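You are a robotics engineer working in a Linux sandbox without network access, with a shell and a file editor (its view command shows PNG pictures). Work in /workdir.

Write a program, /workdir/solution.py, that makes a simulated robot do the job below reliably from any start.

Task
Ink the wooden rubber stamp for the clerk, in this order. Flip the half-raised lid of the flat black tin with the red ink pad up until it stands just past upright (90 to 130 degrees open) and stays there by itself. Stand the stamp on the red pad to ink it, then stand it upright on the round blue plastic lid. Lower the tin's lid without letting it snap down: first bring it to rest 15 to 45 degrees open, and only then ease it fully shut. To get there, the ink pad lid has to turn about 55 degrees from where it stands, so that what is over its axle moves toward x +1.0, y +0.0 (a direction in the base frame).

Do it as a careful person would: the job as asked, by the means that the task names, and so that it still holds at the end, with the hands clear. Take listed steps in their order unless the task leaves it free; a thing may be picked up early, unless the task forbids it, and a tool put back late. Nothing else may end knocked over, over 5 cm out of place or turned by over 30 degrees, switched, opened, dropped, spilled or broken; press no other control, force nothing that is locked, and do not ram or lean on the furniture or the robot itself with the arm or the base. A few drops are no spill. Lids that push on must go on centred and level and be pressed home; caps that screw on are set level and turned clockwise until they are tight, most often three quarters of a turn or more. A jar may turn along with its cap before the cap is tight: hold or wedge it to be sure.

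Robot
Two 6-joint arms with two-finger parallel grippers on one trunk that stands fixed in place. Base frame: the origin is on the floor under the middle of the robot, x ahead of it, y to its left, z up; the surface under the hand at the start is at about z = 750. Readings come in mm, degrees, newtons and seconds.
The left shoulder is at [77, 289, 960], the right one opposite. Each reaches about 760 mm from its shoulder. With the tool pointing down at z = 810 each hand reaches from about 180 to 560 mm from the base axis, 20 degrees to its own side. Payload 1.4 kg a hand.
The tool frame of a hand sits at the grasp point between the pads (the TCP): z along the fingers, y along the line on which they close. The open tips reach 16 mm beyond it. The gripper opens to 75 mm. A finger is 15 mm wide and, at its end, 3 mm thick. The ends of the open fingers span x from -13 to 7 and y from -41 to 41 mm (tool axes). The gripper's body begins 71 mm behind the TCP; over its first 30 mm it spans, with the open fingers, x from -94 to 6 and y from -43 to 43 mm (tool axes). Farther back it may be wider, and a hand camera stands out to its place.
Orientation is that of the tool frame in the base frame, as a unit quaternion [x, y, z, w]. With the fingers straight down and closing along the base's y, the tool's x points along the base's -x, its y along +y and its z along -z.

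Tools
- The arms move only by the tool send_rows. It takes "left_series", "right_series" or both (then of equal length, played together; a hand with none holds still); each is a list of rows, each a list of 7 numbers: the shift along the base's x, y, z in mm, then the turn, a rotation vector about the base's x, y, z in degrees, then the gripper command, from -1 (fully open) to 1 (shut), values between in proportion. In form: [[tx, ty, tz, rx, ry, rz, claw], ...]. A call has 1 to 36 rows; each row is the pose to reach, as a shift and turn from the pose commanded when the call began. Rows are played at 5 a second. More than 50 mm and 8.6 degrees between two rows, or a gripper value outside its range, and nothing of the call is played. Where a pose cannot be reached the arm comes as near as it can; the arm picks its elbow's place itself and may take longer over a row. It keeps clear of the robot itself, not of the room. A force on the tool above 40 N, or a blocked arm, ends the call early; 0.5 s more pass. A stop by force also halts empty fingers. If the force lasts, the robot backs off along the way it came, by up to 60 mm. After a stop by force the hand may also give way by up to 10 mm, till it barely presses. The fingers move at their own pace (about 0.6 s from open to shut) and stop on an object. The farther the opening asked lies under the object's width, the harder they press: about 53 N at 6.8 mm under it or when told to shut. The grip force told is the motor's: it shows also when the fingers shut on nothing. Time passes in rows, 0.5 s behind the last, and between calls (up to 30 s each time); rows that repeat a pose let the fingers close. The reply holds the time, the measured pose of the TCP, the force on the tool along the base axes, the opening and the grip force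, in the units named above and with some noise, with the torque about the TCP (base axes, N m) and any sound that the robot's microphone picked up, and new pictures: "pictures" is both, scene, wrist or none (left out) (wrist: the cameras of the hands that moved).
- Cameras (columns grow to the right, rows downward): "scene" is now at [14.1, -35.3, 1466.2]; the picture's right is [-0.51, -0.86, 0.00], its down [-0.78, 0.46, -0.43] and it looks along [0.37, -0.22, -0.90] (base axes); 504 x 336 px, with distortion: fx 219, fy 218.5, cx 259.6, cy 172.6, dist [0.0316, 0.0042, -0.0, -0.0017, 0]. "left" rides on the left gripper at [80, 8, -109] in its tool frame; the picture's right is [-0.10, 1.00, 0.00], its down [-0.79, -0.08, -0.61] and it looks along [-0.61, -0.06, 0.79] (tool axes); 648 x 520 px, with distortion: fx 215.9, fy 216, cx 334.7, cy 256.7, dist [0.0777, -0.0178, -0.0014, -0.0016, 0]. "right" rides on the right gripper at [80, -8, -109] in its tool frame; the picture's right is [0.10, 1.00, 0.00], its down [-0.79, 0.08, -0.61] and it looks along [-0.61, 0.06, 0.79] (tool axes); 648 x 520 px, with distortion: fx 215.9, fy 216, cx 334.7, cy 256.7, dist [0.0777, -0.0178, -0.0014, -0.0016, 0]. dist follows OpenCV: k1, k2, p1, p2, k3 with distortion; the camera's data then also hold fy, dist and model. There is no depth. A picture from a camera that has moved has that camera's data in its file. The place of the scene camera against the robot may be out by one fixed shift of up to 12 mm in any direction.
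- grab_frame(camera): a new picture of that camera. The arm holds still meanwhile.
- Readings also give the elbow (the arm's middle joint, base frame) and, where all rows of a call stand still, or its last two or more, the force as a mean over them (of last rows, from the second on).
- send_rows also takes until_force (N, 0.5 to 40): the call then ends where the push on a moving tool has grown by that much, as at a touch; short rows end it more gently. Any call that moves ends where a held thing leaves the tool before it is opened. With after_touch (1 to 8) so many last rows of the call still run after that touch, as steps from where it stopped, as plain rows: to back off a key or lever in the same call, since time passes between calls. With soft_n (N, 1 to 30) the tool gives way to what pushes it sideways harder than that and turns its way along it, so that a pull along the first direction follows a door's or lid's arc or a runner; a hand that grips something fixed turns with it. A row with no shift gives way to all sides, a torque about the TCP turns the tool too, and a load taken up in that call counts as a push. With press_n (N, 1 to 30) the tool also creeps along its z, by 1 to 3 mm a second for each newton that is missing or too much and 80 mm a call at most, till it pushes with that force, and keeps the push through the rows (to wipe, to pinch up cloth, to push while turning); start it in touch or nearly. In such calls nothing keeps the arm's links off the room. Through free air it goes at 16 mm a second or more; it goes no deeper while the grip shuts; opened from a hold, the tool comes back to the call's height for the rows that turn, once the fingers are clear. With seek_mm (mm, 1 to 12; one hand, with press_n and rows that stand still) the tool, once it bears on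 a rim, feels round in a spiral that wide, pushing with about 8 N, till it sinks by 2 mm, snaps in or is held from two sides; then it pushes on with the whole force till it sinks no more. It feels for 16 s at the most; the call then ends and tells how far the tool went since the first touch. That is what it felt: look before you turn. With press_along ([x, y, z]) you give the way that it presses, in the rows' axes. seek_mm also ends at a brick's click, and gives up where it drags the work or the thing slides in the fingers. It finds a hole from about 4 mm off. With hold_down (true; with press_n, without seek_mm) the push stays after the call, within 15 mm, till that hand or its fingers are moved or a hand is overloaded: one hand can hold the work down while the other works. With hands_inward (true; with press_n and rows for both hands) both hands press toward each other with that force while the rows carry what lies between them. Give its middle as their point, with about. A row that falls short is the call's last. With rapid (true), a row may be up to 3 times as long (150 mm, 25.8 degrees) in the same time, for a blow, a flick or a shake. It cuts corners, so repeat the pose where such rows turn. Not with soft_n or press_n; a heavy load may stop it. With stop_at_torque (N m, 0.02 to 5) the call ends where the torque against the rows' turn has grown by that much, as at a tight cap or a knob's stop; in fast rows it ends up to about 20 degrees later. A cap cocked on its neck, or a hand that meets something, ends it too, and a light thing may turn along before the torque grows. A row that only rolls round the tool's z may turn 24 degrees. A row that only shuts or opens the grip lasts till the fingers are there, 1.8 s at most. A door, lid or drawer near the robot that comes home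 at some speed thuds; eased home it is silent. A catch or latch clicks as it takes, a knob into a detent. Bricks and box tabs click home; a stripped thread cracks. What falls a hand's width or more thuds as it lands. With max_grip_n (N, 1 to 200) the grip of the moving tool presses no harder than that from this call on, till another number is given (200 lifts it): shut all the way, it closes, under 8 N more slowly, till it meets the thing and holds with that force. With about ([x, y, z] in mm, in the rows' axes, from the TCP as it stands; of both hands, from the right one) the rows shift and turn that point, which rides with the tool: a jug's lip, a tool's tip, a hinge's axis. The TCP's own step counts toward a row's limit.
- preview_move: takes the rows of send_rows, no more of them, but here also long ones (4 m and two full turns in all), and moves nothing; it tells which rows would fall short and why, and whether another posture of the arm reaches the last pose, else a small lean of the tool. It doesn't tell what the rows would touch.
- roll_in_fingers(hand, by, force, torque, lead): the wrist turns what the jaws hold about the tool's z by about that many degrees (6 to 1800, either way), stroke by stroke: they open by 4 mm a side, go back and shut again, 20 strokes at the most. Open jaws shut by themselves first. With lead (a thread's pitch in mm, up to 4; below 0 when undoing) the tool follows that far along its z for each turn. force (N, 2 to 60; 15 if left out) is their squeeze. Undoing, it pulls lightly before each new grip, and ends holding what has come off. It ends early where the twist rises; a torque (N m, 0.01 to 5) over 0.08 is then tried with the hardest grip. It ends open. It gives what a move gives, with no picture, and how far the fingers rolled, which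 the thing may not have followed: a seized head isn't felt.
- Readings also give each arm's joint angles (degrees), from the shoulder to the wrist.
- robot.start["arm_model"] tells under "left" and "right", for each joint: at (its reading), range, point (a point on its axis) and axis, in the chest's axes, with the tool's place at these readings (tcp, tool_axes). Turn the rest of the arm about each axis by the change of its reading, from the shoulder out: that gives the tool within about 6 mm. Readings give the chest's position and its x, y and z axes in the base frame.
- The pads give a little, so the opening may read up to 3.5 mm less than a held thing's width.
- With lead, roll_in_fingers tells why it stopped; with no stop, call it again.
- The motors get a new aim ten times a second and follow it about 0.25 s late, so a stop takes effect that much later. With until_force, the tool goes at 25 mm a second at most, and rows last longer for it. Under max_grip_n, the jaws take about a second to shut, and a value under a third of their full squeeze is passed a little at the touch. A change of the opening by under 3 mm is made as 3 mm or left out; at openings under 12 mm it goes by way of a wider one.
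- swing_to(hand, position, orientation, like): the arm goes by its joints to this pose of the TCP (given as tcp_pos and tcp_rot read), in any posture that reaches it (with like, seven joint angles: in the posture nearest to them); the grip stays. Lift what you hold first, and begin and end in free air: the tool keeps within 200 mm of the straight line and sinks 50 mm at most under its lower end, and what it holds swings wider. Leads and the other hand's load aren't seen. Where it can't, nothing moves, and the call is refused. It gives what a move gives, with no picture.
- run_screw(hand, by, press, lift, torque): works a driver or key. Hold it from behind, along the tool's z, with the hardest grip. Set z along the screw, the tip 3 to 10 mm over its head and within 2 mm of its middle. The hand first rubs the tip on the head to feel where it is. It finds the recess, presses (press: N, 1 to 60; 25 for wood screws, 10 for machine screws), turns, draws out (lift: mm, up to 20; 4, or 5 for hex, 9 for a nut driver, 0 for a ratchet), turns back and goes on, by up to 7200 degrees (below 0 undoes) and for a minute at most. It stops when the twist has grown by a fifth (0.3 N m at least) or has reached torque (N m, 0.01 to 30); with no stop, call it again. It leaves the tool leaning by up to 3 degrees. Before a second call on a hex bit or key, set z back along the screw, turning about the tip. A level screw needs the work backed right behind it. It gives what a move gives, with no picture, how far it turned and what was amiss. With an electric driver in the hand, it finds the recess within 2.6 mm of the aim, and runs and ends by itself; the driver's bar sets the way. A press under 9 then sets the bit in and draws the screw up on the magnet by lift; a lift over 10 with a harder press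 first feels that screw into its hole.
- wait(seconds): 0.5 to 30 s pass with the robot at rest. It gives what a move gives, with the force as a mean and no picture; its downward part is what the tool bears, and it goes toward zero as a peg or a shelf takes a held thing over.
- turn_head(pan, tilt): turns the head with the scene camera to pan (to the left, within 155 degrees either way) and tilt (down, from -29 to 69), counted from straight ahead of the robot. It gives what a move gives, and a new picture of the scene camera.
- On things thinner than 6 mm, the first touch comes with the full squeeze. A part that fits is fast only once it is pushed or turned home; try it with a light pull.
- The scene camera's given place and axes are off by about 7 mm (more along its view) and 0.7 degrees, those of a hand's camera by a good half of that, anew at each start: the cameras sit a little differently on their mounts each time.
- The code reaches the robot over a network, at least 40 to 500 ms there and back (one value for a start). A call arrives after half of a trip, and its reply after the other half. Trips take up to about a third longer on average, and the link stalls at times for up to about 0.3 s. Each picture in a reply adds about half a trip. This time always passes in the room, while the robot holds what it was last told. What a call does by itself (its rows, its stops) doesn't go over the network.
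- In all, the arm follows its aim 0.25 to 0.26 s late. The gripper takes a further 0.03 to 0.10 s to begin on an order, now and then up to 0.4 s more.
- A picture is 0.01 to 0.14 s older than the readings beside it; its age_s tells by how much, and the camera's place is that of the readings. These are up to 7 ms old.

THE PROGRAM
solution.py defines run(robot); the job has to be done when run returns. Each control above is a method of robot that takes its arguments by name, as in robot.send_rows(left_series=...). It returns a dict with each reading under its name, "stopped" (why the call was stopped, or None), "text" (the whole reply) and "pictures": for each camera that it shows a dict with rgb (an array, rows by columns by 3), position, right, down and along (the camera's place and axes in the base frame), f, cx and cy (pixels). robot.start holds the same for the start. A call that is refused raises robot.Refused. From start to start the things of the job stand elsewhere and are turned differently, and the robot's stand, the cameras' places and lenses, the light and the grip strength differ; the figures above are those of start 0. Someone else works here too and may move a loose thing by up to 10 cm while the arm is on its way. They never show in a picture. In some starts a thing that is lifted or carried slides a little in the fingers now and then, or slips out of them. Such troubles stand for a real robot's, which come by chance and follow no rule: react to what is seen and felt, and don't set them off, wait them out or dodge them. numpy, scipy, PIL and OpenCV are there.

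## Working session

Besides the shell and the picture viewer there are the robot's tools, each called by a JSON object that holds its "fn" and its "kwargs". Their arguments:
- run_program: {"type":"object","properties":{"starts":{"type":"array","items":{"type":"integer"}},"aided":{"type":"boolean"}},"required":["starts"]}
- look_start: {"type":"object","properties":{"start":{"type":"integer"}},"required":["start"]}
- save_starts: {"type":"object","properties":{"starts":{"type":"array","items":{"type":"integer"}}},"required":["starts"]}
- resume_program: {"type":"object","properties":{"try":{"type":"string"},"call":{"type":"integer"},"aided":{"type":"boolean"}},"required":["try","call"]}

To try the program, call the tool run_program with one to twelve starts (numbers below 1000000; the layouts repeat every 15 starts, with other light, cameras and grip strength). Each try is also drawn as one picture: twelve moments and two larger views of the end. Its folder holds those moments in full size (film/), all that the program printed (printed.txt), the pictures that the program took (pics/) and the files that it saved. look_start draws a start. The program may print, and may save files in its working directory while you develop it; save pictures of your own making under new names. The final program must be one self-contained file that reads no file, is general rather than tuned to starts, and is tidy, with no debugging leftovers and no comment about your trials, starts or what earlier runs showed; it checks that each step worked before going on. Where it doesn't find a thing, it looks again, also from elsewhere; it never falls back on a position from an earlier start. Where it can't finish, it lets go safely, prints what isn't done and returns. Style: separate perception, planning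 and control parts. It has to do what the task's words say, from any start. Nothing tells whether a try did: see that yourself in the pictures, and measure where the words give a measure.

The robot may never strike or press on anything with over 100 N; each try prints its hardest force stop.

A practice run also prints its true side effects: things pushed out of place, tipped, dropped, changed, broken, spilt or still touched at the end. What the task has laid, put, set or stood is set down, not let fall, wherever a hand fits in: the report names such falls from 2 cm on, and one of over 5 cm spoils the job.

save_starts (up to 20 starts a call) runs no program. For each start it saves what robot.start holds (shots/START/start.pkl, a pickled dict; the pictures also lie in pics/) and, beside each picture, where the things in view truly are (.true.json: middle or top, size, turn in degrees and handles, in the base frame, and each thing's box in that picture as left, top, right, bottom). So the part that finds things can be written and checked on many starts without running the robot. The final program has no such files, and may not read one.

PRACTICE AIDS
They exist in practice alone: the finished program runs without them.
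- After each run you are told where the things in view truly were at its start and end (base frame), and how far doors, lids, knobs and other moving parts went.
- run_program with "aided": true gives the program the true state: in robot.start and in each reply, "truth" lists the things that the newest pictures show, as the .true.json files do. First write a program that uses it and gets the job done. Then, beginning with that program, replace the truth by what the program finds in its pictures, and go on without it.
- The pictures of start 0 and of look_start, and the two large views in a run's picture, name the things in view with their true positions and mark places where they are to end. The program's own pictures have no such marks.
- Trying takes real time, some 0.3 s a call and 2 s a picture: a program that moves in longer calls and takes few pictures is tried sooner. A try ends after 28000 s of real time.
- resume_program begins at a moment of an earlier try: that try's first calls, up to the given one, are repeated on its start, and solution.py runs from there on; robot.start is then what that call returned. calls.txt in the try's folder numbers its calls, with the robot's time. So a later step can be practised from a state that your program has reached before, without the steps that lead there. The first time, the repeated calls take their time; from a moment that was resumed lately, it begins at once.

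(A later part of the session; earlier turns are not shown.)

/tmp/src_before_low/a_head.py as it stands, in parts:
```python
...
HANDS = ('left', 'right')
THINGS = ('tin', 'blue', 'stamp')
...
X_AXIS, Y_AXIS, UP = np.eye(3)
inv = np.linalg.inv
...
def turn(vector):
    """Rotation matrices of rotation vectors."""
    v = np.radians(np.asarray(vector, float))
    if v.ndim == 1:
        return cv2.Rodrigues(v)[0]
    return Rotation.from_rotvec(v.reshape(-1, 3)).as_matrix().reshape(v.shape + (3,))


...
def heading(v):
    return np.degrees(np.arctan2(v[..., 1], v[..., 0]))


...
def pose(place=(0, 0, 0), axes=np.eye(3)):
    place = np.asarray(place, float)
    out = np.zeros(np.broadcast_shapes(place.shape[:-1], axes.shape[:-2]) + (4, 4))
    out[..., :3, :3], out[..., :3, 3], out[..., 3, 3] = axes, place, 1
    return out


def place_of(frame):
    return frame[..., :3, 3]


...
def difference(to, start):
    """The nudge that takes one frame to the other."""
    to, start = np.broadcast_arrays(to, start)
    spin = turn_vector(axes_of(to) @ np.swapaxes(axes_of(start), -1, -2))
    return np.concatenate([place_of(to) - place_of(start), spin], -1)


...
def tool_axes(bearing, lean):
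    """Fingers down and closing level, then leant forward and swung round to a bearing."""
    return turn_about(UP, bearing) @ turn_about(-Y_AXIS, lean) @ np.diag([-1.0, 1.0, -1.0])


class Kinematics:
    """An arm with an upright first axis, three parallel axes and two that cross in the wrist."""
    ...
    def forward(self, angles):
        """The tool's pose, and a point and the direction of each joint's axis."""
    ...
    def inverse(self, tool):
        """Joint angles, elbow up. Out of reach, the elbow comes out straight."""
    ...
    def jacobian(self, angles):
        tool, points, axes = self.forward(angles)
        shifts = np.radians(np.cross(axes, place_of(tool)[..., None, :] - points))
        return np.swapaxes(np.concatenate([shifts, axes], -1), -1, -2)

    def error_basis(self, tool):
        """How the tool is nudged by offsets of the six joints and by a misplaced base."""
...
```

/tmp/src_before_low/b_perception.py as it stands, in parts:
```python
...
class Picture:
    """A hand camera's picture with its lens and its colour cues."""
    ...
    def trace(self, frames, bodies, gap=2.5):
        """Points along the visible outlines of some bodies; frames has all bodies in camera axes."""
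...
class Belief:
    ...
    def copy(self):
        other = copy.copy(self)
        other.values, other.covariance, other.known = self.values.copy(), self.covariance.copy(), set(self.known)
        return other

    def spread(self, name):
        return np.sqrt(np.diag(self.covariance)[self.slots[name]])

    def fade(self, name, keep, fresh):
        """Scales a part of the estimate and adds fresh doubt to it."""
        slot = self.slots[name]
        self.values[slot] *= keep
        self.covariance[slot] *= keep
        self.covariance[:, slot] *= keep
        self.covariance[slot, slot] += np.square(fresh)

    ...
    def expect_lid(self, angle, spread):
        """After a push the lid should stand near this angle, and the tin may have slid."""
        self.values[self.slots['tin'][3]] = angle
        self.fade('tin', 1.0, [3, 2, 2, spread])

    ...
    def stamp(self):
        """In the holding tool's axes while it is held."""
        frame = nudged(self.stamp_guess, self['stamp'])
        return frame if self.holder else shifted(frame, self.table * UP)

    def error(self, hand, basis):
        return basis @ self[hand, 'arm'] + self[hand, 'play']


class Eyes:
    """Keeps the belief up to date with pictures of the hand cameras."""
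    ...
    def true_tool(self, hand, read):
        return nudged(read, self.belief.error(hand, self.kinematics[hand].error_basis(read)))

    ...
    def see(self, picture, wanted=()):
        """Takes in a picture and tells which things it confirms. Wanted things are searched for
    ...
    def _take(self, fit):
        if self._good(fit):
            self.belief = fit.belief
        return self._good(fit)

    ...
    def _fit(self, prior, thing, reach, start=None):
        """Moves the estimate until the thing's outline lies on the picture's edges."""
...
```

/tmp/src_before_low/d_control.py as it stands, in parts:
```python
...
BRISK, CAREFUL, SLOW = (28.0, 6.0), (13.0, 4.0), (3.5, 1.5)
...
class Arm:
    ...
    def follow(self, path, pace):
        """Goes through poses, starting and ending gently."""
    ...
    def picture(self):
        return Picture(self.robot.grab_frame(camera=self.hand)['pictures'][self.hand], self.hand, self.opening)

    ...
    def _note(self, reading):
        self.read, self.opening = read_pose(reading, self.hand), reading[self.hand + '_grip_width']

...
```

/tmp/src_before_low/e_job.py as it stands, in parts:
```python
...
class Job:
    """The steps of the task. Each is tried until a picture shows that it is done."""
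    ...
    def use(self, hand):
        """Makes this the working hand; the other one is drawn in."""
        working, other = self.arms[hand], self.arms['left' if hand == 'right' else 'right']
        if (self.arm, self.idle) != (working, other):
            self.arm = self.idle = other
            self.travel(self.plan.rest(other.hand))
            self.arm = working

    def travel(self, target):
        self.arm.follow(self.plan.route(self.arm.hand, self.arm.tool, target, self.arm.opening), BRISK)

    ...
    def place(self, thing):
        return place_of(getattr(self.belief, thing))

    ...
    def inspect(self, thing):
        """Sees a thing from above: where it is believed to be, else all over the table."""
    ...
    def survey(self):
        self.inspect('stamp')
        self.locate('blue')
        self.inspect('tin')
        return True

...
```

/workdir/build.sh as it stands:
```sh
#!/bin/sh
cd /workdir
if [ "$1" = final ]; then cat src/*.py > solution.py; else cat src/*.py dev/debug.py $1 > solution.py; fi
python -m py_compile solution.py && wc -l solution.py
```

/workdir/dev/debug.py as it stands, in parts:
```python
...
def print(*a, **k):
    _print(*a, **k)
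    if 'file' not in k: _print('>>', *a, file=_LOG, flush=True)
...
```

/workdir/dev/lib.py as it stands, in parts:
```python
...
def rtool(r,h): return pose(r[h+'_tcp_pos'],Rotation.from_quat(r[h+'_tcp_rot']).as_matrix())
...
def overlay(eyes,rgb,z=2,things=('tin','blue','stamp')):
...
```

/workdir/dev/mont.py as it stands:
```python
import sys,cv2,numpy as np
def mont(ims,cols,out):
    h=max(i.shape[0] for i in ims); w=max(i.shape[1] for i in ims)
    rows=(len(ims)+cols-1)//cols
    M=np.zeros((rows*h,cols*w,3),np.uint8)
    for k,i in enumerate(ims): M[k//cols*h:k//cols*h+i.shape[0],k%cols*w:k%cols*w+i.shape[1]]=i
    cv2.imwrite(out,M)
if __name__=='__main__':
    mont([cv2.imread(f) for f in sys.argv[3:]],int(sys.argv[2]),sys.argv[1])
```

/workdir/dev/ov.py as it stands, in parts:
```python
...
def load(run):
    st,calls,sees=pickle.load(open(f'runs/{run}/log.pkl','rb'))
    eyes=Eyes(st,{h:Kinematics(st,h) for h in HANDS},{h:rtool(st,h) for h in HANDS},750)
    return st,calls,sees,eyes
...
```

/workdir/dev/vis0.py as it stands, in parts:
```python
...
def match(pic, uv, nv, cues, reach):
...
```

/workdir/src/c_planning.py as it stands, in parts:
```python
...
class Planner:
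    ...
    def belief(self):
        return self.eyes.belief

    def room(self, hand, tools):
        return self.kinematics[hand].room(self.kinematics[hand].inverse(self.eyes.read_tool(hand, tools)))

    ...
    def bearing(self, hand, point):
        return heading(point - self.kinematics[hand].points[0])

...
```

```bash
cd /workdir; cat dev/lib.py; cat > dev/rp2.py <<'EOF'
exec(open('/workdir/dev/lib.py').read())
import json
from PIL import Image
st=pickle.load(open('shots/2007/start.pkl','rb'))
def pic(n,h):
    d=json.load(open(f'runs/027_start2007/pics/{n}_{h}.json')); d['rgb']=np.array(Image.open(f'runs/027_start2007/pics/{n}_{h}.png').convert('RGB')); return d
eyes=Eyes(st,{h:Kinematics(st,h) for h in HANDS},{h:rtool(st,h) for h in HANDS},750)
_f=Eyes._fit
def f(s,prior,thing,reach,start=None):
    o=_f(s,prior,thing,reach,start)
    if thing=='stamp' and V: print('    ',place_of(prior.stamp),round(heading(prior.stamp[:3,0])),reach,'->',o and (place_of(o.belief.stamp),round(heading(o.belief.stamp[:3,0])),round(o.share,2),o.count,round(o.surprise)))
    return o
Eyes._fit=f
ims=[]; unsure=set(THINGS)
T=set(THINGS)
for n,h,o,w in [('000','left',75,()),('000','right',75,()),('004','right',75,['stamp']),('008','left',75,['tin']),('012','left',0,['tin']),('015','left',0,T),('017','left',0,['tin']),('021','right',75,['tin']),('025','right',0,['tin']),('032','right',0,['tin']),('039','right',0,['tin']),('041','right',0,['stamp']),('045','right',56,['stamp']),('048','right',56,T),('051','right',56,['stamp']),('053','right',56,['tin']),('057','right',56,['stamp']),('060','right',56,['stamp'])]:
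    V=n>='039'
    if n=='039': eyes.belief.expect_lid(105,9)
    unsure|=set(w)
    d=pic(n,h); seen=eyes.see(Picture(d,h,o),unsure); unsure-=seen; print(n,seen,eyes.belief['tin'],place_of(eyes.belief.stamp),round(heading(eyes.belief.stamp[:3,0])))
    if n>='041': ims.append(overlay(eyes,d['rgb'],4)[400:1100,1000:1700])
mont(ims,3,'view/m.png')
EOF
sleep 20; timeout 300 python dev/rp2.py
```

```text
import sys,pickle,time,glob,numpy as np,cv2
np.set_printoptions(precision=1,suppress=True,linewidth=170)
for f in sorted(glob.glob('/workdir/src/*.py')): exec(compile(open(f).read(),f,'exec'))
sys.path.insert(0,'/workdir/dev')
from mont import mont
def rtool(r,h): return pose(r[h+'_tcp_pos'],Rotation.from_quat(r[h+'_tcp_rot']).as_matrix())
def truth(r): return {t['name']:t for t in r.get('truth') or []}
def overlay(eyes,rgb,z=2,things=('tin','blue','stamp')):
    im=cv2.resize((255*(rgb[:,:,::-1]/255.)**0.75).astype(np.uint8),None,fx=z,fy=z,interpolation=cv2.INTER_CUBIC)
    for th in things:
        o=eyes._outline(eyes.belief,th)
        if o is None: continue
        off,cl=eyes.picture.edges(o,np.zeros(2),3); g=cl&(np.abs(off)<1.6*o.slack)
        for p,k in zip(o.pixels,g): cv2.circle(im,tuple(((p+0.5)*z*16-8).astype(int)),14,(0,255,0) if k else (0,0,255),-1,cv2.LINE_AA,4)
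    return im
000 {'blue', 'tin'} [474.8  54.1   2.7  55.1] [  0.   0. 749.] 0
000 {'stamp', 'blue', 'tin'} [472.3  51.6   0.7  54. ] [571.7 -96.6 814. ] -116
004 {'stamp', 'tin'} [469.5  52.9   0.7  54.8] [566.2 -96.3 812. ] -118
008 {'stamp', 'blue', 'tin'} [469.4  52.5   0.3  55.5] [565.  -97.6 811.6] -118
012 {'stamp', 'blue', 'tin'} [471.   51.8   0.1  54.9] [565.4 -99.1 812.9] -119
015 {'blue', 'tin'} [480.9 -33.8   7.5  54. ] [565.3 -99.4 813.1] -119
017 {'stamp', 'blue', 'tin'} [481.  -33.9   7.4  54.1] [565.4 -99.2 813. ] -119
021 {'stamp', 'blue', 'tin'} [480.7 -33.4   7.4  54.5] [565.6 -98.9 813.3] -119
025 {'stamp', 'blue', 'tin'} [480.9 -33.6   7.2  54.3] [565.6 -99.4 813.6] -119
032 {'stamp', 'blue', 'tin'} [481.  -33.5   7.1  54.5] [565.6 -99.4 813.5] -119
     [565.6 -99.3 813.4] -119 7 -> (array([565.9, -98.9, 813.4]), -119, np.float64(0.95), np.int64(100), 3)
039 {'stamp', 'tin'} [481.2 -32.8   7.  102.3] [565.9 -98.9 813.4] -119
     [565.9 -99.1 813.3] -119 6 -> (array([565.8, -98.9, 813.4]), -119, np.float64(0.96), np.int64(108), 2)
041 {'stamp', 'tin'} [481.6 -33.1   7.  104.4] [565.8 -98.9 813.4] -119
     [565.8 -98.9 813.4] 61 9 -> (array([565.9, -98.8, 813.3]), 61, np.float64(0.01), np.int64(1), 0)
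     [ 592.9 -103.6  813. ] -120 16 -> (array([585.9, -95.4, 813.8]), -121, np.float64(0.75), np.int64(68), 2)
     [ 592.9 -103.6  813. ] 150 16 -> (array([589. , -96.2, 813.2]), 161, np.float64(0.58), np.int64(41), 0)
     [ 592.9 -103.6  813. ] 90 16 -> (array([588.8, -96. , 813.3]), 80, np.float64(0.55), np.int64(46), 1)
     [ 592.9 -103.6  813. ] 60 16 -> (array([586.5, -95.6, 813.7]), 59, np.float64(0.68), np.int64(59), 2)
     [ 592.9 -103.6  813. ] -120 16 -> (array([582.3, -93.2, 819.8]), -121, np.float64(0.77), np.int64(70), 2)
     [ 592.9 -103.6  813. ] 150 16 -> (array([584.2, -94.2, 818.1]), 168, np.float64(0.63), np.int64(43), 2)
     [ 592.9 -103.6  813. ] 90 16 -> (array([583.7, -93.6, 818.9]), 70, np.float64(0.61), np.int64(51), 3)
     [ 592.9 -103.6  813. ] 60 16 -> (array([582.8, -93.4, 819.4]), 60, np.float64(0.68), np.int64(59), 2)
     [ 573.1 -110.2  766.2] -90 16 -> (array([588.6, -95.2, 765.9]), -99, np.float64(0.31), np.int64(26), 1)
     [ 638.4 -127.7  766.2] 60 16 -> (array([ 629.8, -117.9,  766.7]), 63, np.float64(0.45), np.int64(34), 0)
     [ 573.1 -110.2  766.2] 90 16 -> (array([590.5, -99.5, 768.2]), 94, np.float64(0.23), np.int64(22), 1)
     [625.5 -79.9 766.2] 150 16 -> (array([645.8, -65. , 765.1]), 150, np.float64(0.28), np.int64(19), 2)
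045 {'stamp'} [481.5 -33.2   7.  104.4] [585.9 -95.4 813.8] -121
     [585.9 -95.4 813.8] -121 6 -> (array([585. , -95.1, 813.8]), -120, np.float64(0.21), np.int64(19), 4)
     [ 580.6 -101.3  813. ] -120 16 -> (array([576.1, -93.3, 813.1]), -119, np.float64(0.98), np.int64(82), 0)
     [ 580.6 -101.3  813. ] 90 16 -> (array([576.5, -93.4, 812.8]), 88, np.float64(0.68), np.int64(50), 0)
     [ 580.6 -101.3  813. ] 60 16 -> (array([576.4, -93.3, 812.9]), 61, np.float64(0.79), np.int64(60), 0)
     [ 580.6 -101.3  813. ] -90 16 -> (array([576.1, -93.2, 813.1]), -119, np.float64(0.98), np.int64(82), 1)
048 {'stamp', 'blue', 'tin'} [491.6 -27.7   7.3 104.6] [576.1 -93.3 813.1] -119
     [576.1 -93.3 813.1] 61 9 -> (array([576.2, -95.2, 811.9]), 60, np.float64(0.43), np.int64(48), 7)
     [ 565.3 -103.5  813. ] -120 16 -> (array([567.9, -98.7, 812.5]), -120, np.float64(0.97), np.int64(114), 1)
     [ 565.3 -103.5  813. ] 60 16 -> (array([567.9, -98.7, 812.5]), 61, np.float64(0.76), np.int64(89), 1)
     [ 565.3 -103.5  813. ] 90 16 -> (array([567.6, -98.9, 812.7]), 74, np.float64(0.54), np.int64(62), 1)
     [ 565.3 -103.5  813. ] -90 16 -> (array([567.9, -98.7, 812.5]), -120, np.float64(0.96), np.int64(111), 2)
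051 {'stamp'} [491.5 -27.8   7.3 104.6] [567.9 -98.7 812.5] -120
     [567.9 -98.7 812.5] -120 7 -> (array([567.8, -98.2, 812.1]), -120, np.float64(0.87), np.int64(69), 3)
053 {'tin', 'stamp'} [481.3 -32.4   7.1 104.5] [567.6 -98.3 812.1] -120
     [568.3 -98.6 812.1] -120 6 -> (array([567.6, -98.7, 812.3]), -120, np.float64(0.98), np.int64(79), 2)
057 {'stamp', 'tin'} [482.3 -32.6   6.9 104.7] [567.6 -98.7 812.3] -120
     [567.3 -98.6 812.3] -120 6 -> (array([567.3, -98.6, 812.5]), -120, np.float64(0.81), np.int64(78), 0)
060 {'stamp', 'tin'} [482.1 -32.5   6.8 105.3] [567.3 -98.6 812.5] -120
```

```bash
cd /workdir; cat > /tmp/q.py <<'EOF'
exec(open('/workdir/dev/lib.py').read())
import json
from PIL import Image
st=pickle.load(open('shots/2007/start.pkl','rb'))
eyes=Eyes(st,{h:Kinematics(st,h) for h in HANDS},{h:rtool(st,h) for h in HANDS},750)
k=eyes.kinematics['right']; print(k.limits.T)
for n in ['021','025','032','039','041','045','048','051','053','057','060','065','071']:
    d=json.load(open(f'runs/027_start2007/pics/{n}_right.json')); d['rgb']=np.zeros((20,20,3))
    r=Picture(d,'right',0).read_camera@inv(eyes.mounts['right'])
    q=k.inverse(r); print(n,d['age_s'],place_of(r),q,round(k.room(q),1), difference(k.forward(q)[0],r))
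EOF
python /tmp/q.py; sed -n 28,46p runs/027_start2007/calls.txt
```

```text
[[-148.  -88.    2.  -88.    2. -118.]
 [ 173.  118.  175.   88.  178.  118.]]
021 0.034 [435.7 -54.8 915.4] [32.3 31.4 78.9 49.8 89.   4.3] 32.5 [ 0. -0.  0. -0.  0.  0.]
025 0.03 [422.7 -24.5 863. ] [ 42.9  20.9 118.1  -1.9 113.5  31.3] 52.0 [ 0.  0. -0.  0. -0.  0.]
032 0.021 [437.2 -24.1 825. ] [ 41.7  27.9 119.1 -11.5 113.1  30.6] 52.6 [ 0.  0. -0.  0. -0.  0.]
039 0.026 [481.4 -24.  882.9] [ 37.8  26.7 105.2   2.8 111.   27.6] 45.6 [ 0.  0. -0.  0. -0.  0.]
041 0.017 [ 541.3 -102.   905.3] [21.8 34.9 80.  30.1 89.5  4.5] 33.0 [ 0. -0.  0. -0.  0.  0.]
045 0.043 [553.3 -88.4 885.6] [ 22.9  62.5  30.5  73.1 101.2  56.1] 8.3 [ 0. -0. -0.  0. -0.  0.]
048 0.022 [555.8 -87.1 888.7] [ 22.9  63.8  27.3  74.6 101.2  56.1] 6.7 [ 0. -0. -0.  0. -0.  0.]
051 0.021 [551.2 -97.9 906.8] [21.9 37.5 75.5 32.2 89.9  4.6] 30.7 [ 0. -0. -0.  0. -0. -0.]
053 0.034 [441.2 -48.5 914.6] [32.7 33.7 75.4 51.4 89.1  4.6] 30.7 [ 0. -0.  0. -0.  0.  0.]
057 0.022 [553.5 -83.6 890.9] [ 24.5  56.4  41.5  65.2 105.2  56.7] 13.8 [ 0. -0. -0.  0. -0.  0.]
060 0.038 [565.2 -89.9 816.6] [ 23.6  61.1  49.5  53.1 105.6  56.3] 17.7 [ 0. -0. -0.  0. -0.  0.]
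065 0.017 [564.4 -90.2 852.1] [ 23.6  59.9  43.7  60.  105.6  56.2] 14.9 [ 0. -0. -0.  0. -0.  0.]
071 0.036 [ 562.9 -133.5  844.3] [ 19.2  54.6  55.4  53.4 104.5  51.8] 20.7 [ 0. -0. -0.  0. -0.  0.]
28 72.5 s wait
29 72.9 s grab_frame
30 76.7 s send_rows
31 77.1 s grab_frame
32 81.0 s send_rows
33 84.7 s send_rows
34 85.1 s grab_frame
35 88.5 s send_rows
36 88.9 s grab_frame
37 94.5 s send_rows
38 94.9 s grab_frame
39 98.5 s send_rows
40 98.9 s grab_frame
41 103.2 s send_rows
42 107.2 s send_rows
43 107.6 s grab_frame
44 111.1 s send_rows
45 111.5 s grab_frame
46 113.8 s send_rows
```

```bash
cd /workdir; cat > /tmp/q2.py <<'EOF'
src=open('/workdir/dev/rp2.py').read()
src=src.replace("    unsure|=set(w)\n","    unsure|=set(w)\n    if n=='045': B=eyes.belief.copy()\n    if n>='045': eyes.belief=B.copy(); eyes.picture=Picture(pic(n,h),h,o); eyes.read=eyes.picture.read_camera@inv(eyes.mounts[h]); eyes.basis=eyes.kinematics[h].error_basis(eyes.read); ims.append(overlay(eyes,pic(n,h)['rgb'],3)[100:1000,600:1700]); continue\n").replace("    if n>='041': ims","    if 0: ims").replace("V=n>='039'","V=0").replace("mont(ims,3","mont([cv2.resize(i,None,fx=.7,fy=.7,interpolation=cv2.INTER_AREA) for i in (ims[0],ims[1],ims[4],ims[5])],2")
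exec(src)
EOF
timeout 300 python /tmp/q2.py >/dev/null
```

```text
(no output)
```

View /workdir/view/m.png

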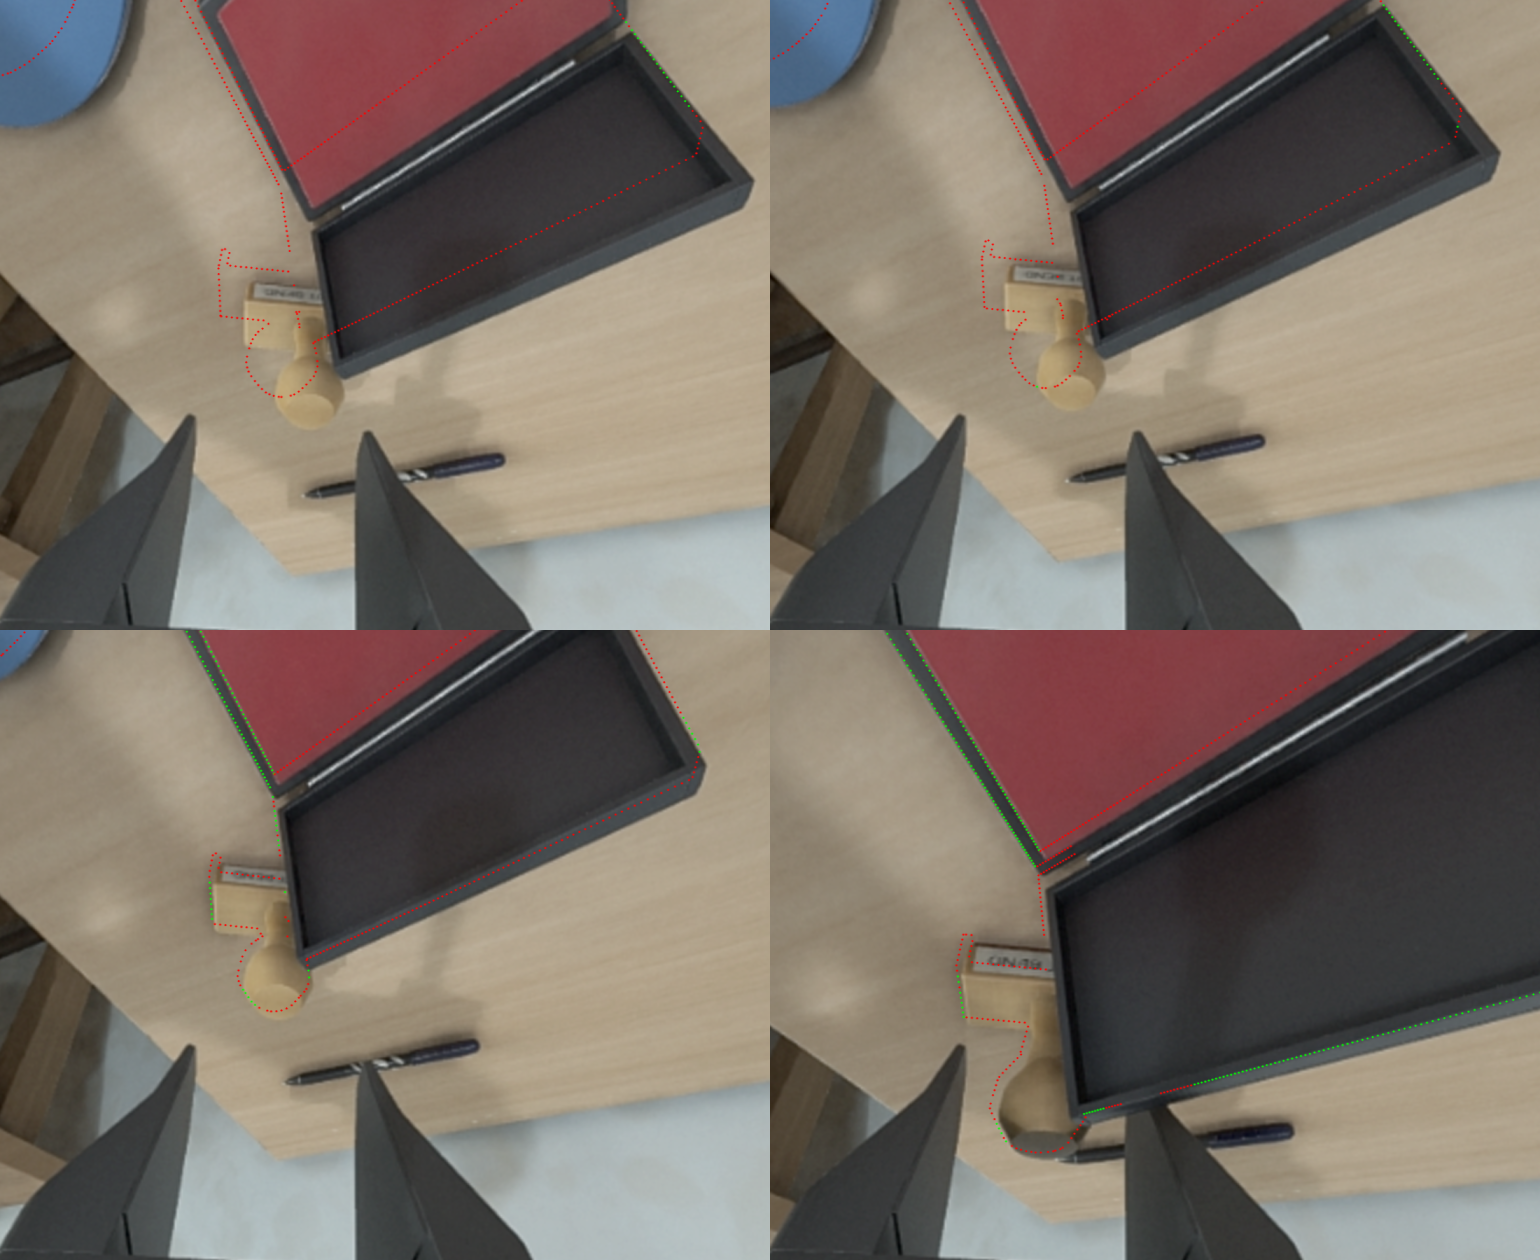

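```bash
cd /workdir; ls runs | tr '\n' ' '; echo; ls runs/*/log.pkl | wc -l; cat > /tmp/q3.py <<'EOF'
exec(open('/workdir/dev/lib.py').read())
import re,os
rows=[]
for f in sorted(glob.glob('runs/*/log.pkl')):
    d=os.path.dirname(f)
    if int(d[5:8])<14: continue
    try: L=pickle.load(open(f,'rb'))
    except Exception as e: continue
    if len(L)<3 or not os.path.exists(d+'/trace.txt'): continue
    tr={}
    for l in open(d+'/trace.txt'):
        m=re.match(r'\[(\d+)\] SEE (\w+) \S+ (\[.*?\]) (\[.*?\])',l)
        if m: tr[int(m[1])]=(m[2],m[3],m[4])
    last=L[0]
    for i,(name,kw,r) in enumerate(L[1],1):
        if 'left_joint angles' in r: last=r
        if name=='grab_frame' and i in tr:
            h=kw['camera']; q=last[h+'_joint angles']
            rows.append((q[3],d,i,q,tr[i]))
rows.sort(key=lambda r:r[0])
print(len(rows))
for r in rows[:40]: print(r)
EOF
timeout 500 python /tmp/q3.py
```

```text
002_start0 003_start0 004_start0 004_start11 004_start3 004_start5 004_start6 005_start0 006_start0 007_start0 008_start14 008_start4 008_start5 009_start1 009_start2 009_start3 009_start5 009_start7 009_start8 010_start3 011_start3 012_start3 013_start3 014_start3 015_start10 015_start12 015_start13 015_start21 015_start26 015_start9 016_start15 016_start16 016_start17 016_start18 016_start19 016_start20 016_start22 016_start23 017_start0 017_start1 017_start20 017_start7 018_start24 018_start25 018_start27 018_start28 018_start29 018_start7 019_start30 019_start31 019_start32 019_start34 019_start35 020_start36 020_start37 020_start38 020_start39 020_start40 020_start41 020_start42 020_start43 021_start37 021_start38 021_start39 021_start42 022_start39 022_start44 022_start45 022_start46 022_start47 023_start1005 023_start1006 023_start1007 023_start1008 023_start1009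 023_start1010 023_start1011 023_start1012 025_start48 025_start49 025_start50 026_start51 026_start52 026_start53 026_start54 026_start55 027_start2000 027_start2001 027_start2002 027_start2003 027_start2004 027_start2005 027_start2006 027_start2007 
73
1461
(32.9, 'runs/022_start44', 37, [25.4, 74.2, 0.0, 32.9, 20.9, 85.5, -3.9], ('right', "['stamp', 'tin']", "['0.87/71/10', '-', '0.87/163/0', '-']"))
(33.1, 'runs/018_start29', 31, [25.3, 74.0, 0.0, 33.1, 20.8, 85.4, -3.8], ('right', "['stamp', 'tin']", "['0.77/49/5', '-', '0.89/167/0']"))
(36.6, 'runs/022_start44', 31, [25.5, 75.9, 0.0, 36.6, 14.8, 85.8, -3.9], ('right', "['stamp', 'tin']", "['0.90/70/1', '-', '0.87/182/1', '-']"))
(36.9, 'runs/018_start29', 26, [25.5, 75.9, 0.0, 36.9, 14.5, 85.7, -3.7], ('right', "['stamp', 'tin']", "['0.91/58/1', '-', '0.87/185/1']"))
(40.5, 'runs/015_start12', 69, [27.4, 60.8, 0.0, 40.5, 53.8, 97.6, 18.8], ('left', "['tin']", "['0.95/348/1', '-', '-']"))
(40.9, 'runs/018_start7', 125, [28.4, 58.6, 0.0, 40.9, 55.0, 98.5, 15.9], ('left', "['tin']", "['0.92/302/7', '-', '-']"))
(41.0, 'runs/018_start7', 122, [35.3, 64.7, 0.0, 41.0, 67.3, 46.5, 100.8], ('left', "['blue', 'stamp']", "['-', '1.00/91/4', '0.94/63/0']"))
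(41.6, 'runs/020_start37', 42, [49.0, 56.1, 0.0, 41.6, 68.3, 121.4, 71.3], ('right', "['blue', 'stamp', 'tin']", "['1.00/326/2', '0.98/179/1', '0.99/125/1']"))
(41.8, 'runs/017_start0', 42, [57.3, 64.1, 0.0, 41.8, 54.1, 129.1, 57.1], ('left', "['blue', 'stamp', 'tin']", "['0.78/257/4', '1.00/158/1', '0.85/82/1']"))
(42.1, 'runs/021_start39', 127, [15.3, 58.4, 0.0, 42.1, 64.2, 96.9, 22.1], ('left', "['tin']", "['0.95/359/1', '-', '-']"))
(42.1, 'runs/022_start45', 89, [37.5, 56.4, 0.0, 42.1, 63.4, 104.6, 30.7], ('left', "['blue', 'tin']", "['1.00/335/1', '1.00/33/0', '-', '-']"))
(42.9, 'runs/016_start15', 65, [31.1, 57.2, 0.0, 42.9, 64.0, 100.0, 24.8], ('left', "['tin']", "['0.95/345/2', '-', '-']"))
(43.0, 'runs/015_start21', 72, [22.7, 58.4, 0.0, 43.0, 58.7, 96.9, 22.9], ('left', "['tin']", "['0.94/364/6', '-', '-']"))
(43.3, 'runs/015_start13', 28, [36.6, 66.9, 0.0, 43.3, 22.0, 108.1, 18.2], ('right', "['stamp', 'tin']", "['0.99/136/4', '-', '0.96/128/1']"))
(43.6, 'runs/017_start0', 97, [31.2, 57.4, 0.0, 43.6, 63.6, 100.5, 25.0], ('left', "['tin']", "['0.96/374/4', '-', '-']"))
(44.8, 'runs/017_start0', 44, [55.1, 69.9, 0.0, 44.8, 43.3, 128.3, 54.4], ('left', "['blue', 'stamp', 'tin']", "['0.91/272/12', '1.00/265/4', '0.71/66/2']"))
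(44.8, 'runs/019_start30', 65, [30.9, 57.1, 0.0, 44.8, 62.3, 100.0, 24.8], ('left', "['tin']", "['0.96/379/1', '-', '-']"))
(44.9, 'runs/018_start28', 95, [16.9, 57.2, 0.0, 44.9, 59.6, 95.8, 17.7], ('left', "['tin']", "['0.93/325/3', '-', '-']"))
(45.1, 'runs/018_start7', 65, [26.7, 59.7, 0.0, 45.1, 66.1, 96.5, 46.3], ('right', "['blue', 'stamp', 'tin']", "['0.85/468/5', '0.77/127/7', '0.90/108/2']"))
(45.2, 'runs/020_start43', 32, [36.6, 65.9, 0.0, 45.2, 21.3, 108.3, 18.3], ('right', "['stamp', 'tin']", "['0.98/138/2', '-', '0.92/153/0']"))
(45.2, 'runs/022_start45', 92, [31.1, 57.4, 0.0, 45.2, 62.0, 100.3, 25.0], ('left', "['tin']", "['0.95/379/8', '-', '-', '-']"))
(45.4, 'runs/018_start28', 29, [36.4, 65.8, 0.0, 45.4, 21.2, 107.4, 17.8], ('right', "['stamp', 'tin']", "['1.00/148/10', '-', '0.84/134/0']"))
(45.4, 'runs/025_start50', 8, [18.4, 55.1, 0.0, 45.4, 64.8, 96.6, 13.2], ('left', "['blue', 'stamp', 'tin']", "['0.67/247/2', '0.97/85/3', '0.94/83/1']"))
(45.6, 'runs/016_start18', 69, [21.7, 57.0, 0.0, 45.6, 53.1, 101.5, 23.6], ('left', "['tin']", "['0.93/321/4', '-', '-']"))
(45.7, 'runs/017_start0', 54, [55.0, 66.1, 0.0, 45.7, 45.5, 128.0, 54.0], ('left', "['blue', 'stamp', 'tin']", "['0.90/304/5', '1.00/216/6', '0.82/42/1']"))
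(45.9, 'runs/020_start36', 76, [22.7, 56.6, 0.0, 45.9, 57.4, 97.1, 23.0], ('left', "['tin']", "['0.96/375/6', '-', '-']"))
(46.0, 'runs/020_start41', 75, [25.3, 61.0, 0.0, 46.0, 34.5, 97.9, 11.7], ('left', "['tin']", "['0.95/247/1', '-', '-']"))
(46.3, 'runs/015_start13', 65, [16.5, 56.9, 0.0, 46.3, 58.8, 95.3, 17.0], ('left', "['tin']", "['0.94/343/2', '-', '-']"))
(46.6, 'runs/022_start45', 87, [37.4, 56.2, 0.0, 46.6, 58.8, 104.5, 30.7], ('left', "['blue', 'tin']", "['0.09/35/22X', '0.93/26/1', '-', '0.99/379/1']"))
(46.9, 'runs/015_start26', 68, [25.4, 60.5, 0.0, 46.9, 34.2, 98.6, 12.2], ('left', "['tin']", "['0.93/240/1', '-', '-']"))
(46.9, 'runs/022_start47', 104, [17.5, 57.1, 0.0, 46.9, 56.2, 96.7, 16.4], ('left', "['tin']", "['0.92/328/7', '-', '-']"))
(46.9, 'runs/025_start49', 9, [28.5, 54.9, 0.0, 46.9, 54.4, 97.3, 15.3], ('left', "['blue', 'stamp', 'tin']", "['0.99/430/7', '0.96/96/3', '0.91/83/0']"))
(47.2, 'runs/018_start29', 101, [16.6, 58.9, 0.0, 47.2, 44.0, 99.6, 8.8], ('left', "['tin']", "['0.95/278/0', '-', '-', '-', '-']"))
(47.9, 'runs/018_start7', 128, [28.0, 60.5, 0.0, 47.9, 46.9, 98.7, 15.6], ('left', "['tin']", "['0.96/462/5', '-', '-']"))
(47.9, 'runs/020_start42', 71, [28.4, 57.7, 0.0, 47.9, 46.7, 103.7, 28.4], ('left', "['tin']", "['0.93/304/1', '-', '-']"))
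(48.5, 'runs/020_start43', 74, [16.7, 55.3, 0.0, 48.5, 58.3, 95.3, 16.9], ('left', "['tin']", "['0.96/360/1', '-', '-']"))
(48.8, 'runs/021_start37', 61, [48.5, 52.9, 0.0, 48.8, 62.2, 119.9, 65.1], ('right', "['blue', 'stamp', 'tin']", "['1.00/324/6', '0.98/150/0', '0.98/122/0']"))
(48.9, 'runs/015_start13', 22, [36.8, 68.0, 0.0, 48.9, 15.1, 108.6, 18.9], ('right', "['stamp', 'tin']", "['0.85/161/11', '-', '0.90/142/1']"))
(48.9, 'runs/022_start44', 100, [16.6, 57.8, 0.0, 48.9, 42.8, 99.7, 9.0], ('left', "['tin']", "['0.95/223/4', '-', '-']"))
(49.0, 'runs/016_start19', 68, [26.1, 59.2, 0.0, 49.0, 32.3, 99.9, 11.5], ('left', "['tin']", "['0.95/217/1', '-', '-']"))
```

```bash
cd /workdir; cat > /tmp/q4.py <<'EOF'
src=open('/workdir/dev/rp2.py').read()
src=src.replace("    unsure|=set(w)\n","""    unsure|=set(w)
    if n=='045': B=eyes.belief.copy(); print('arm',B['right','arm'],B.spread(('right','arm')))
    if n>='045':
        eyes.belief=B.copy(); eyes.belief.fade((h,'play'),0,[15,15,15,3,3,3]); eyes.picture=Picture(pic(n,h),h,o); eyes.read=eyes.picture.read_camera@inv(eyes.mounts[h]); eyes.basis=eyes.kinematics[h].error_basis(eyes.read)
        res=[]
        for th,re_ in (('stamp',30),('tin',20),('blue',20),('stamp',8)):
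            f_=eyes._fit(eyes.belief,th,re_); res.append(f_ and (round(f_.share,2),int(f_.count))); eyes._take(f_)
        e=eyes.belief.error(h,eyes.basis)-B.error(h,eyes.basis); k=eyes.kinematics[h]; J=k.jacobian(k.inverse(eyes.read))
        print(n,[(float(a),b) for a,b in filter(None,res)],'nudge',e,'joints',np.linalg.solve(J,e),'model err',B.error(h,eyes.basis)); continue
""").replace("    if n>='041': ims","    if 0: ims").replace("V=n>='039'","V=0").replace("mont(ims,3","0 and mont(ims,3")
exec(src)
EOF
timeout 300 python /tmp/q4.py | tail -8
```

```text
041 {'tin', 'stamp'} [481.6 -33.1   7.  104.4] [565.8 -98.9 813.4] -119
arm [ 0.1 -0.7  1.6  3.8 -0.2 -3.9  0.7 -5.3  0.  -0.7 -0.3  0. ] [1.  0.8 0.6 0.5 0.3 0.4 4.7 4.2 4.  0.3 0.5 0.7]
045 [(0.96, 81), (1.0, 376), (0.85, 93), (0.95, 80)] nudge [-11.9  -7.1 -10.5  -0.2   1.3  -0.3] joints [-0.3 -7.7 17.2 -8.3 -0.3  0.1] model err [ 1.  -4.4 -4.4 -3.5  4.7  3.9]
048 [(0.96, 80), (1.0, 343), (0.86, 87), (0.96, 80)] nudge [-11.4  -7.   -6.5   0.2   0.1  -0.4] joints [ -0.3 -13.2  27.3 -14.1  -0.2   0.1] model err [ 1.2 -4.3 -4.5 -3.6  4.7  3.9]
051 [(0.98, 113), (0.89, 363), (0.97, 114)] nudge [-0.2  0.  -1.4 -0.1  0.2  0.1] joints [ 0.   0.2 -0.2  0.2 -0.  -0.1] model err [  2.7  -4.5 -10.6  -4.4   3.5   3.5]
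053 [(0.97, 76), (1.0, 225), (1.0, 111), (1.0, 81)] nudge [-0.2 -1.1 -1.4 -0.  -0.6  0. ] joints [ 0.  -0.6  1.4 -1.3  0.3 -0.1] model err [ 3.6 -8.8 -6.7 -4.2  3.2  3.9]
057 [(0.97, 77), (0.99, 304), (0.88, 72), (0.97, 77)] nudge [-3.2 -1.2 -2.9  0.3  0.1  0. ] joints [-0.1 -1.7  3.8 -2.1 -0.4  0. ] model err [ 0.8 -5.1 -5.8 -4.   4.8  3.8]
060 [(0.77, 75), (0.94, 437), (0.91, 82), (0.79, 76)] nudge [-2.9 -0.9 -2.2  0.4  0.   0.1] joints [-0.1 -1.2  2.9 -1.8 -0.4 -0.1] model err [ 0.4 -5.9 -5.3 -3.8  4.9  3.8]
```

```bash
cd /workdir; cat > dev/exp_stretch.py <<'EOF'

def run(robot):
    job = Job(robot); job.survey(); eyes = job.eyes
    for h in ('right', 'left'):
        job.use(h); arm = job.arm; k = arm.kinematics
        point = (job.place('stamp') + job.place('tin')) / 2
        for _ in range(2): job.inspect('tin'); job.inspect('stamp')
        job.use(h); arm = job.arm
        B = eyes.belief.copy()
        for lean, swing in ((14, -55), (14, 0)):
            axes = tool_axes(job.plan.bearing(h, point) + (swing if h == 'right' else -swing), lean)
            out = turn(job.plan.bearing(h, point) * UP) @ X_AXIS
            tools = pose(np.r_[point[:2], 900] + np.arange(-150, 200, 0.5)[:, None] * out, axes)
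            el = k.inverse(tools)[:, 2]
            for i, want in enumerate((60, 45, 38, 33, 29, 25, 20, 33, 45)):
                t = eyes.true_tool(h, tools[abs(el - want).argmin()])
                job.travel(t) if i == 0 else arm.follow([t], CAREFUL)
                r = robot.wait(seconds=1.0); arm._note(r)
                eyes.belief = B.copy(); eyes.belief.fade((h, 'play'), 0, [15, 15, 15, 3, 3, 3]); eyes.picture = arm.picture()
                eyes.read = eyes.picture.read_camera @ inv(eyes.mounts[h]); eyes.basis = k.error_basis(eyes.read); res = []
                for th, re_ in (('tin', 30), ('stamp', 20), ('blue', 20), ('tin', 8)):
                    f_ = eyes._fit(eyes.belief, th, re_); res.append(f_ and int(100 * f_.share)); eyes._take(f_)
                e = eyes.belief.error(h, eyes.basis) - B.error(h, eyes.basis); eyes.belief = B.copy()
                q = np.array(r[h + '_joint angles'])[[0, 1, 3, 4, 5, 6]]
                print(h, want, q, 'ik-q', k.inverse(arm.read) - q, res, 'nudge', e, 'miss', difference(t, arm.tool)[:3])
EOF
./build.sh dev/exp_stretch.py
```

```text
1738 solution.py
```

{"fn": "run_program", "kwargs": {"starts": [2007], "aided": true}}

```text
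start 2007: the program crashed; ended at 5 s after 1 calls; force stops 0; side effects: none; picture: runs/029_start2007/film.png
truly, at the start (base frame, mm): ink pad lid middle [491.0, 50.0, 796.0], turned to 54.9 degrees (shut 0.0, open 180.0); rubber stamp middle [564.0, -101.0, 789.0], turned -119.0 degrees; ink pad middle [470.0, 50.0, 757.0], turned -90.0 degrees; tub lid middle [400.0, -150.0, 755.0], turned -90.0 degrees; stiff large envelope middle [572.0, 300.0, 820.0], turned -82.0 degrees; large envelope middle [573.0, 307.0, 826.0], its own corners [[405.0, 384.0, 826.0], [439.0, 178.0, 826.0], [741.0, 229.0, 826.0], [706.0, 435.0, 826.0]], 100% lying open; stiff large envelope middle [571.0, 306.0, 823.0], turned -82.0 degrees; stiff large envelope middle [573.0, 305.0, 824.0], turned -82.0 degrees; stiff large envelope middle [574.0, 300.0, 821.0], turned -82.0 degrees; stiff large envelope middle [570.0, 304.0, 819.0], turned -82.0 degrees; stiff large envelope middle [571.0, 302.0, 817.0], turned -82.0 degrees; stiff large envelope middle [571.0, 302.0, 816.0], turned -82.0 degrees; stiff large envelope middle [571.0, 306.0, 815.0], turned -82.0 degrees; large envelope middle [579.0, 305.0, 827.0], its own corners [[411.0, 383.0, 829.0], [446.0, 177.0, 827.0], [747.0, 227.0, 829.0], [713.0, 433.0, 826.0]], 100% lying open; stiff large envelope middle [571.0, 306.0, 813.0], turned -82.0 degrees; stiff large envelope middle [567.0, 313.0, 809.0], turned -82.0 degrees
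truly, at the end (base frame, mm): ink pad lid middle [491.0, 50.0, 796.0], turned to 54.9 degrees (shut 0.0, open 180.0); rubber stamp middle [564.0, -101.0, 789.0], turned -119.0 degrees; ink pad middle [470.0, 50.0, 757.0], turned -90.0 degrees; tub lid middle [400.0, -150.0, 755.0], turned -90.0 degrees; large envelope middle [573.0, 307.0, 826.0], its own corners [[405.0, 384.0, 826.0], [439.0, 178.0, 826.0], [741.0, 229.0, 826.0], [706.0, 435.0, 826.0]], 100% lying open; stiff large envelope middle [571.0, 306.0, 823.0], turned -82.0 degrees; stiff large envelope middle [573.0, 305.0, 824.0], turned -82.0 degrees; stiff large envelope middle [570.0, 304.0, 819.0], turned -82.0 degrees; stiff large envelope middle [572.0, 300.0, 820.0], turned -82.0 degrees; stiff large envelope middle [567.0, 313.0, 809.0], turned -82.0 degrees; stiff large envelope middle [574.0, 300.0, 821.0], turned -82.0 degrees; stiff large envelope middle [571.0, 302.0, 817.0], turned -82.0 degrees; stiff large envelope middle [566.0, 314.0, 808.0], turned -82.0 degrees; stiff large envelope middle [571.0, 302.0, 816.0], turned -82.0 degrees; stiff large envelope middle [568.0, 314.0, 811.0], turned -82.0 degrees; stiff large envelope middle [571.0, 306.0, 815.0], turned -82.0 degrees
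truly, parts that move: ink pad lid turns from 0 (shut) to 180 (open) degrees: 54.9 at the start, 54.9 to 54.9 on the way, 54.9 at the end
Traceback (most recent call last):
  File "solution.py", line 1716, in run
    job = Job(robot); job.survey(); eyes = job.eyes
                      ~~~~~~~~~~^^
  File "solution.py", line 1475, in survey
    self.inspect('stamp')
    ~~~~~~~~~~~~^^^^^^^^^
  File "solution.py", line 1445, in inspect
    self.use(view[0])
    ~~~~~~~~^^^^^^^^^
  File "solution.py", line 1401, in use
    self.travel(self.plan.rest(other.hand))
    ~~~~~~~~~~~^^^^^^^^^^^^^^^^^^^^^^^^^^^^
  File "solution.py", line 1405, in travel
    self.arm.follow(self.plan.route(self.arm.hand, self.arm.tool, target, self.arm.opening), BRISK)
    ~~~~~~~~~~~~~~~^^^^^^^^^^^^^^^^^^^^^^^^^^^^^^^^^^^^^^^^^^^^^^^^^^^^^^^^^^^^^^^^^^^^^^^^^^^^^^^^
  File "solution.py", line 1670, in g
    out = f(self, *a, **k); after(self, a, out, _time.process_time() - t0); return out
                            ~~~~~^^^^^^^^^^^^^^^^^^^^^^^^^^^^^^^^^^^^^^^^^
  File "solution.py", line 1679, in after
    _p(f'[{_N[0]}] {r["time_s"]:.0f}s', s.hand, tag, place_of(s.tool), _bl(axes_of(s.tool)), '' if tgt is None else f'miss {difference(tgt, s.tool)[:3]}',
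                    ~^^^^^^^^^^
TypeError: 'function' object is not subscriptable
```

```bash
cd /workdir; sed -i 's/    job = Job(robot); job.survey()/    robot = _Spy(robot); _SPY.append(robot); job = Job(robot); job.survey()/' dev/exp_stretch.py; ./build.sh dev/exp_stretch.py
```

```text
1738 solution.py
```

{"fn": "run_program", "kwargs": {"starts": [2007], "aided": true}}

```text
start 2007: the program crashed; ended at 94 s after 41 calls; force stops 1, the hardest at 40 N; side effects: none; picture: runs/030_start2007/film.png
truly, at the start (base frame, mm): ink pad lid middle [491.0, 50.0, 796.0], turned to 54.9 degrees (shut 0.0, open 180.0); rubber stamp middle [564.0, -101.0, 789.0], turned -119.0 degrees; ink pad middle [470.0, 50.0, 757.0], turned -90.0 degrees; tub lid middle [400.0, -150.0, 755.0], turned -90.0 degrees; stiff large envelope middle [572.0, 300.0, 820.0], turned -82.0 degrees; large envelope middle [573.0, 307.0, 826.0], its own corners [[405.0, 384.0, 826.0], [439.0, 178.0, 826.0], [741.0, 229.0, 826.0], [706.0, 435.0, 826.0]], 100% lying open; stiff large envelope middle [571.0, 306.0, 823.0], turned -82.0 degrees; stiff large envelope middle [573.0, 305.0, 824.0], turned -82.0 degrees; stiff large envelope middle [574.0, 300.0, 821.0], turned -82.0 degrees; stiff large envelope middle [570.0, 304.0, 819.0], turned -82.0 degrees; stiff large envelope middle [571.0, 302.0, 817.0], turned -82.0 degrees; stiff large envelope middle [571.0, 302.0, 816.0], turned -82.0 degrees; stiff large envelope middle [571.0, 306.0, 815.0], turned -82.0 degrees; large envelope middle [579.0, 305.0, 827.0], its own corners [[411.0, 383.0, 829.0], [446.0, 177.0, 827.0], [747.0, 227.0, 829.0], [713.0, 433.0, 826.0]], 100% lying open; stiff large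 envelope middle [571.0, 306.0, 813.0], turned -82.0 degrees; stiff large envelope middle [567.0, 313.0, 809.0], turned -82.0 degrees
truly, at the end (base frame, mm): ink pad lid middle [491.0, 50.0, 796.0], turned to 54.9 degrees (shut 0.0, open 180.0); rubber stamp middle [564.0, -101.0, 789.0], turned -119.0 degrees; ink pad middle [470.0, 50.0, 757.0], turned -90.0 degrees; tub lid middle [400.0, -150.0, 755.0], turned -90.0 degrees; pen cap middle [716.0, -43.0, 756.0], turned -4.0 degrees; ballpoint pen middle [714.0, -100.0, 755.0], turned -4.0 degrees; desk drawer middle [481.0, -33.0, 613.0], slid to 21.0 (shut 0.0, open 320.0); stiff large envelope middle [574.0, 300.0, 821.0], turned -82.0 degrees; stiff large envelope middle [572.0, 300.0, 820.0], turned -82.0 degrees; stiff large envelope middle [571.0, 302.0, 817.0], turned -82.0 degrees; stiff large envelope middle [571.0, 302.0, 816.0], turned -82.0 degrees; stiff large envelope middle [570.0, 304.0, 819.0], turned -82.0 degrees; stiff large envelope middle [573.0, 305.0, 824.0], turned -82.0 degrees; stiff large envelope middle [571.0, 306.0, 823.0], turned -82.0 degrees; large envelope middle [579.0, 305.0, 827.0], its own corners [[411.0, 383.0, 829.0], [446.0, 177.0, 827.0], [747.0, 227.0, 829.0], [713.0, 433.0, 826.0]], 100% lying open; large envelope middle [573.0, 307.0, 826.0], its own corners [[405.0, 384.0, 826.0], [439.0, 178.0, 826.0], [741.0, 229.0, 826.0], [706.0, 435.0, 826.0]], 100% lying open
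truly, parts that move: ink pad lid turns from 0 (shut) to 180 (open) degrees: 54.9 at the start, 54.9 to 54.9 on the way, 54.9 at the end; desk drawer slides from 0 (shut) to 320 (open) mm: 21 at the start, 21 to 21 on the way, 21 at the end
right 60 [ 30.9  44.5  60.1  67.6 100.8  53.9] ik-q [-0.  -0.   0.   0.1  0.   0.1] [96, 93, 90, 98] nudge [ 0.3 -0.8 -1.1  0.6  0.3 -0.1] miss [1.8 0.1 0.8]
right 45 [ 31.3  53.   44.6  74.2 101.5  54.1] ik-q [-0.1 -0.2  0.2 -0.  -0.   0. ] [62, 93, 88, 63] nudge [-2.  -1.9 -1.2  0.6  0.2  0.1] miss [ 0.7 -1.4 -1. ]
right 38 [ 31.   57.   37.3  77.4 101.5  54. ] ik-q [-0.1 -0.  -0.   0.1 -0.1 -0.1] [75, 86, 83, 76] nudge [-4.  -0.9 -2.6  0.7  0.8  0.7] miss [-1.5  0.3 -0.1]
right 33 [ 31.1  59.7  31.9  78.4 101.5  54. ] ik-q [ 0.  -0.1  0.2 -0.  -0.  -0. ] [76, 90, 80, 75] nudge [-5.1 -2.6 -3.2  0.7  0.5  0.5] miss [-6.8 -4.7 -0.5]
right 29 [ 31.   60.5  30.4  77.8 101.3  53.8] ik-q [ 0.1  0.2 -0.5  0.4  0.   0. ] [75, 96, 74, 74] nudge [-6.1 -2.6 -3.5  0.7  0.3  0.5] miss [-10.   -6.4  -0.5]
right 25 [ 31.   63.3  25.2  74.7 101.2  53.8] ik-q [-0.1 -0.1  0.1 -0.1 -0.1 -0.1] [78, 92, 95, 77] nudge [-11.5  -5.9  -5.    0.7  -0.4   0.2] miss [-31.8 -19.   -0.3]
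Traceback (most recent call last):
  File "solution.py", line 1730, in run
    job.travel(t) if i == 0 else arm.follow([t], CAREFUL)
                                 ~~~~~~~~~~^^^^^^^^^^^^^^
  File "solution.py", line 1670, in g
    out = f(self, *a, **k); after(self, a, out, _time.process_time() - t0); return out
  File "solution.py", line 1248, in follow
    self._play(self._aims(nudged(reads[leg], (marks - leg)[:, None] * steps[leg])))
    ~~~~~~~~~~^^^^^^^^^^^^^^^^^^^^^^^^^^^^^^^^^^^^^^^^^^^^^^^^^^^^^^^^^^^^^^^^^^^^^
  File "solution.py", line 1330, in _play
    raise Trouble(f"a move was stopped: {reply['stopped']}")
<run_path>.Trouble: a move was stopped: stopped in row 3 (right hand): the force on the tool passed its limit at 40 N (the readings are from after the stop); the commanded pose is now the measured one
```

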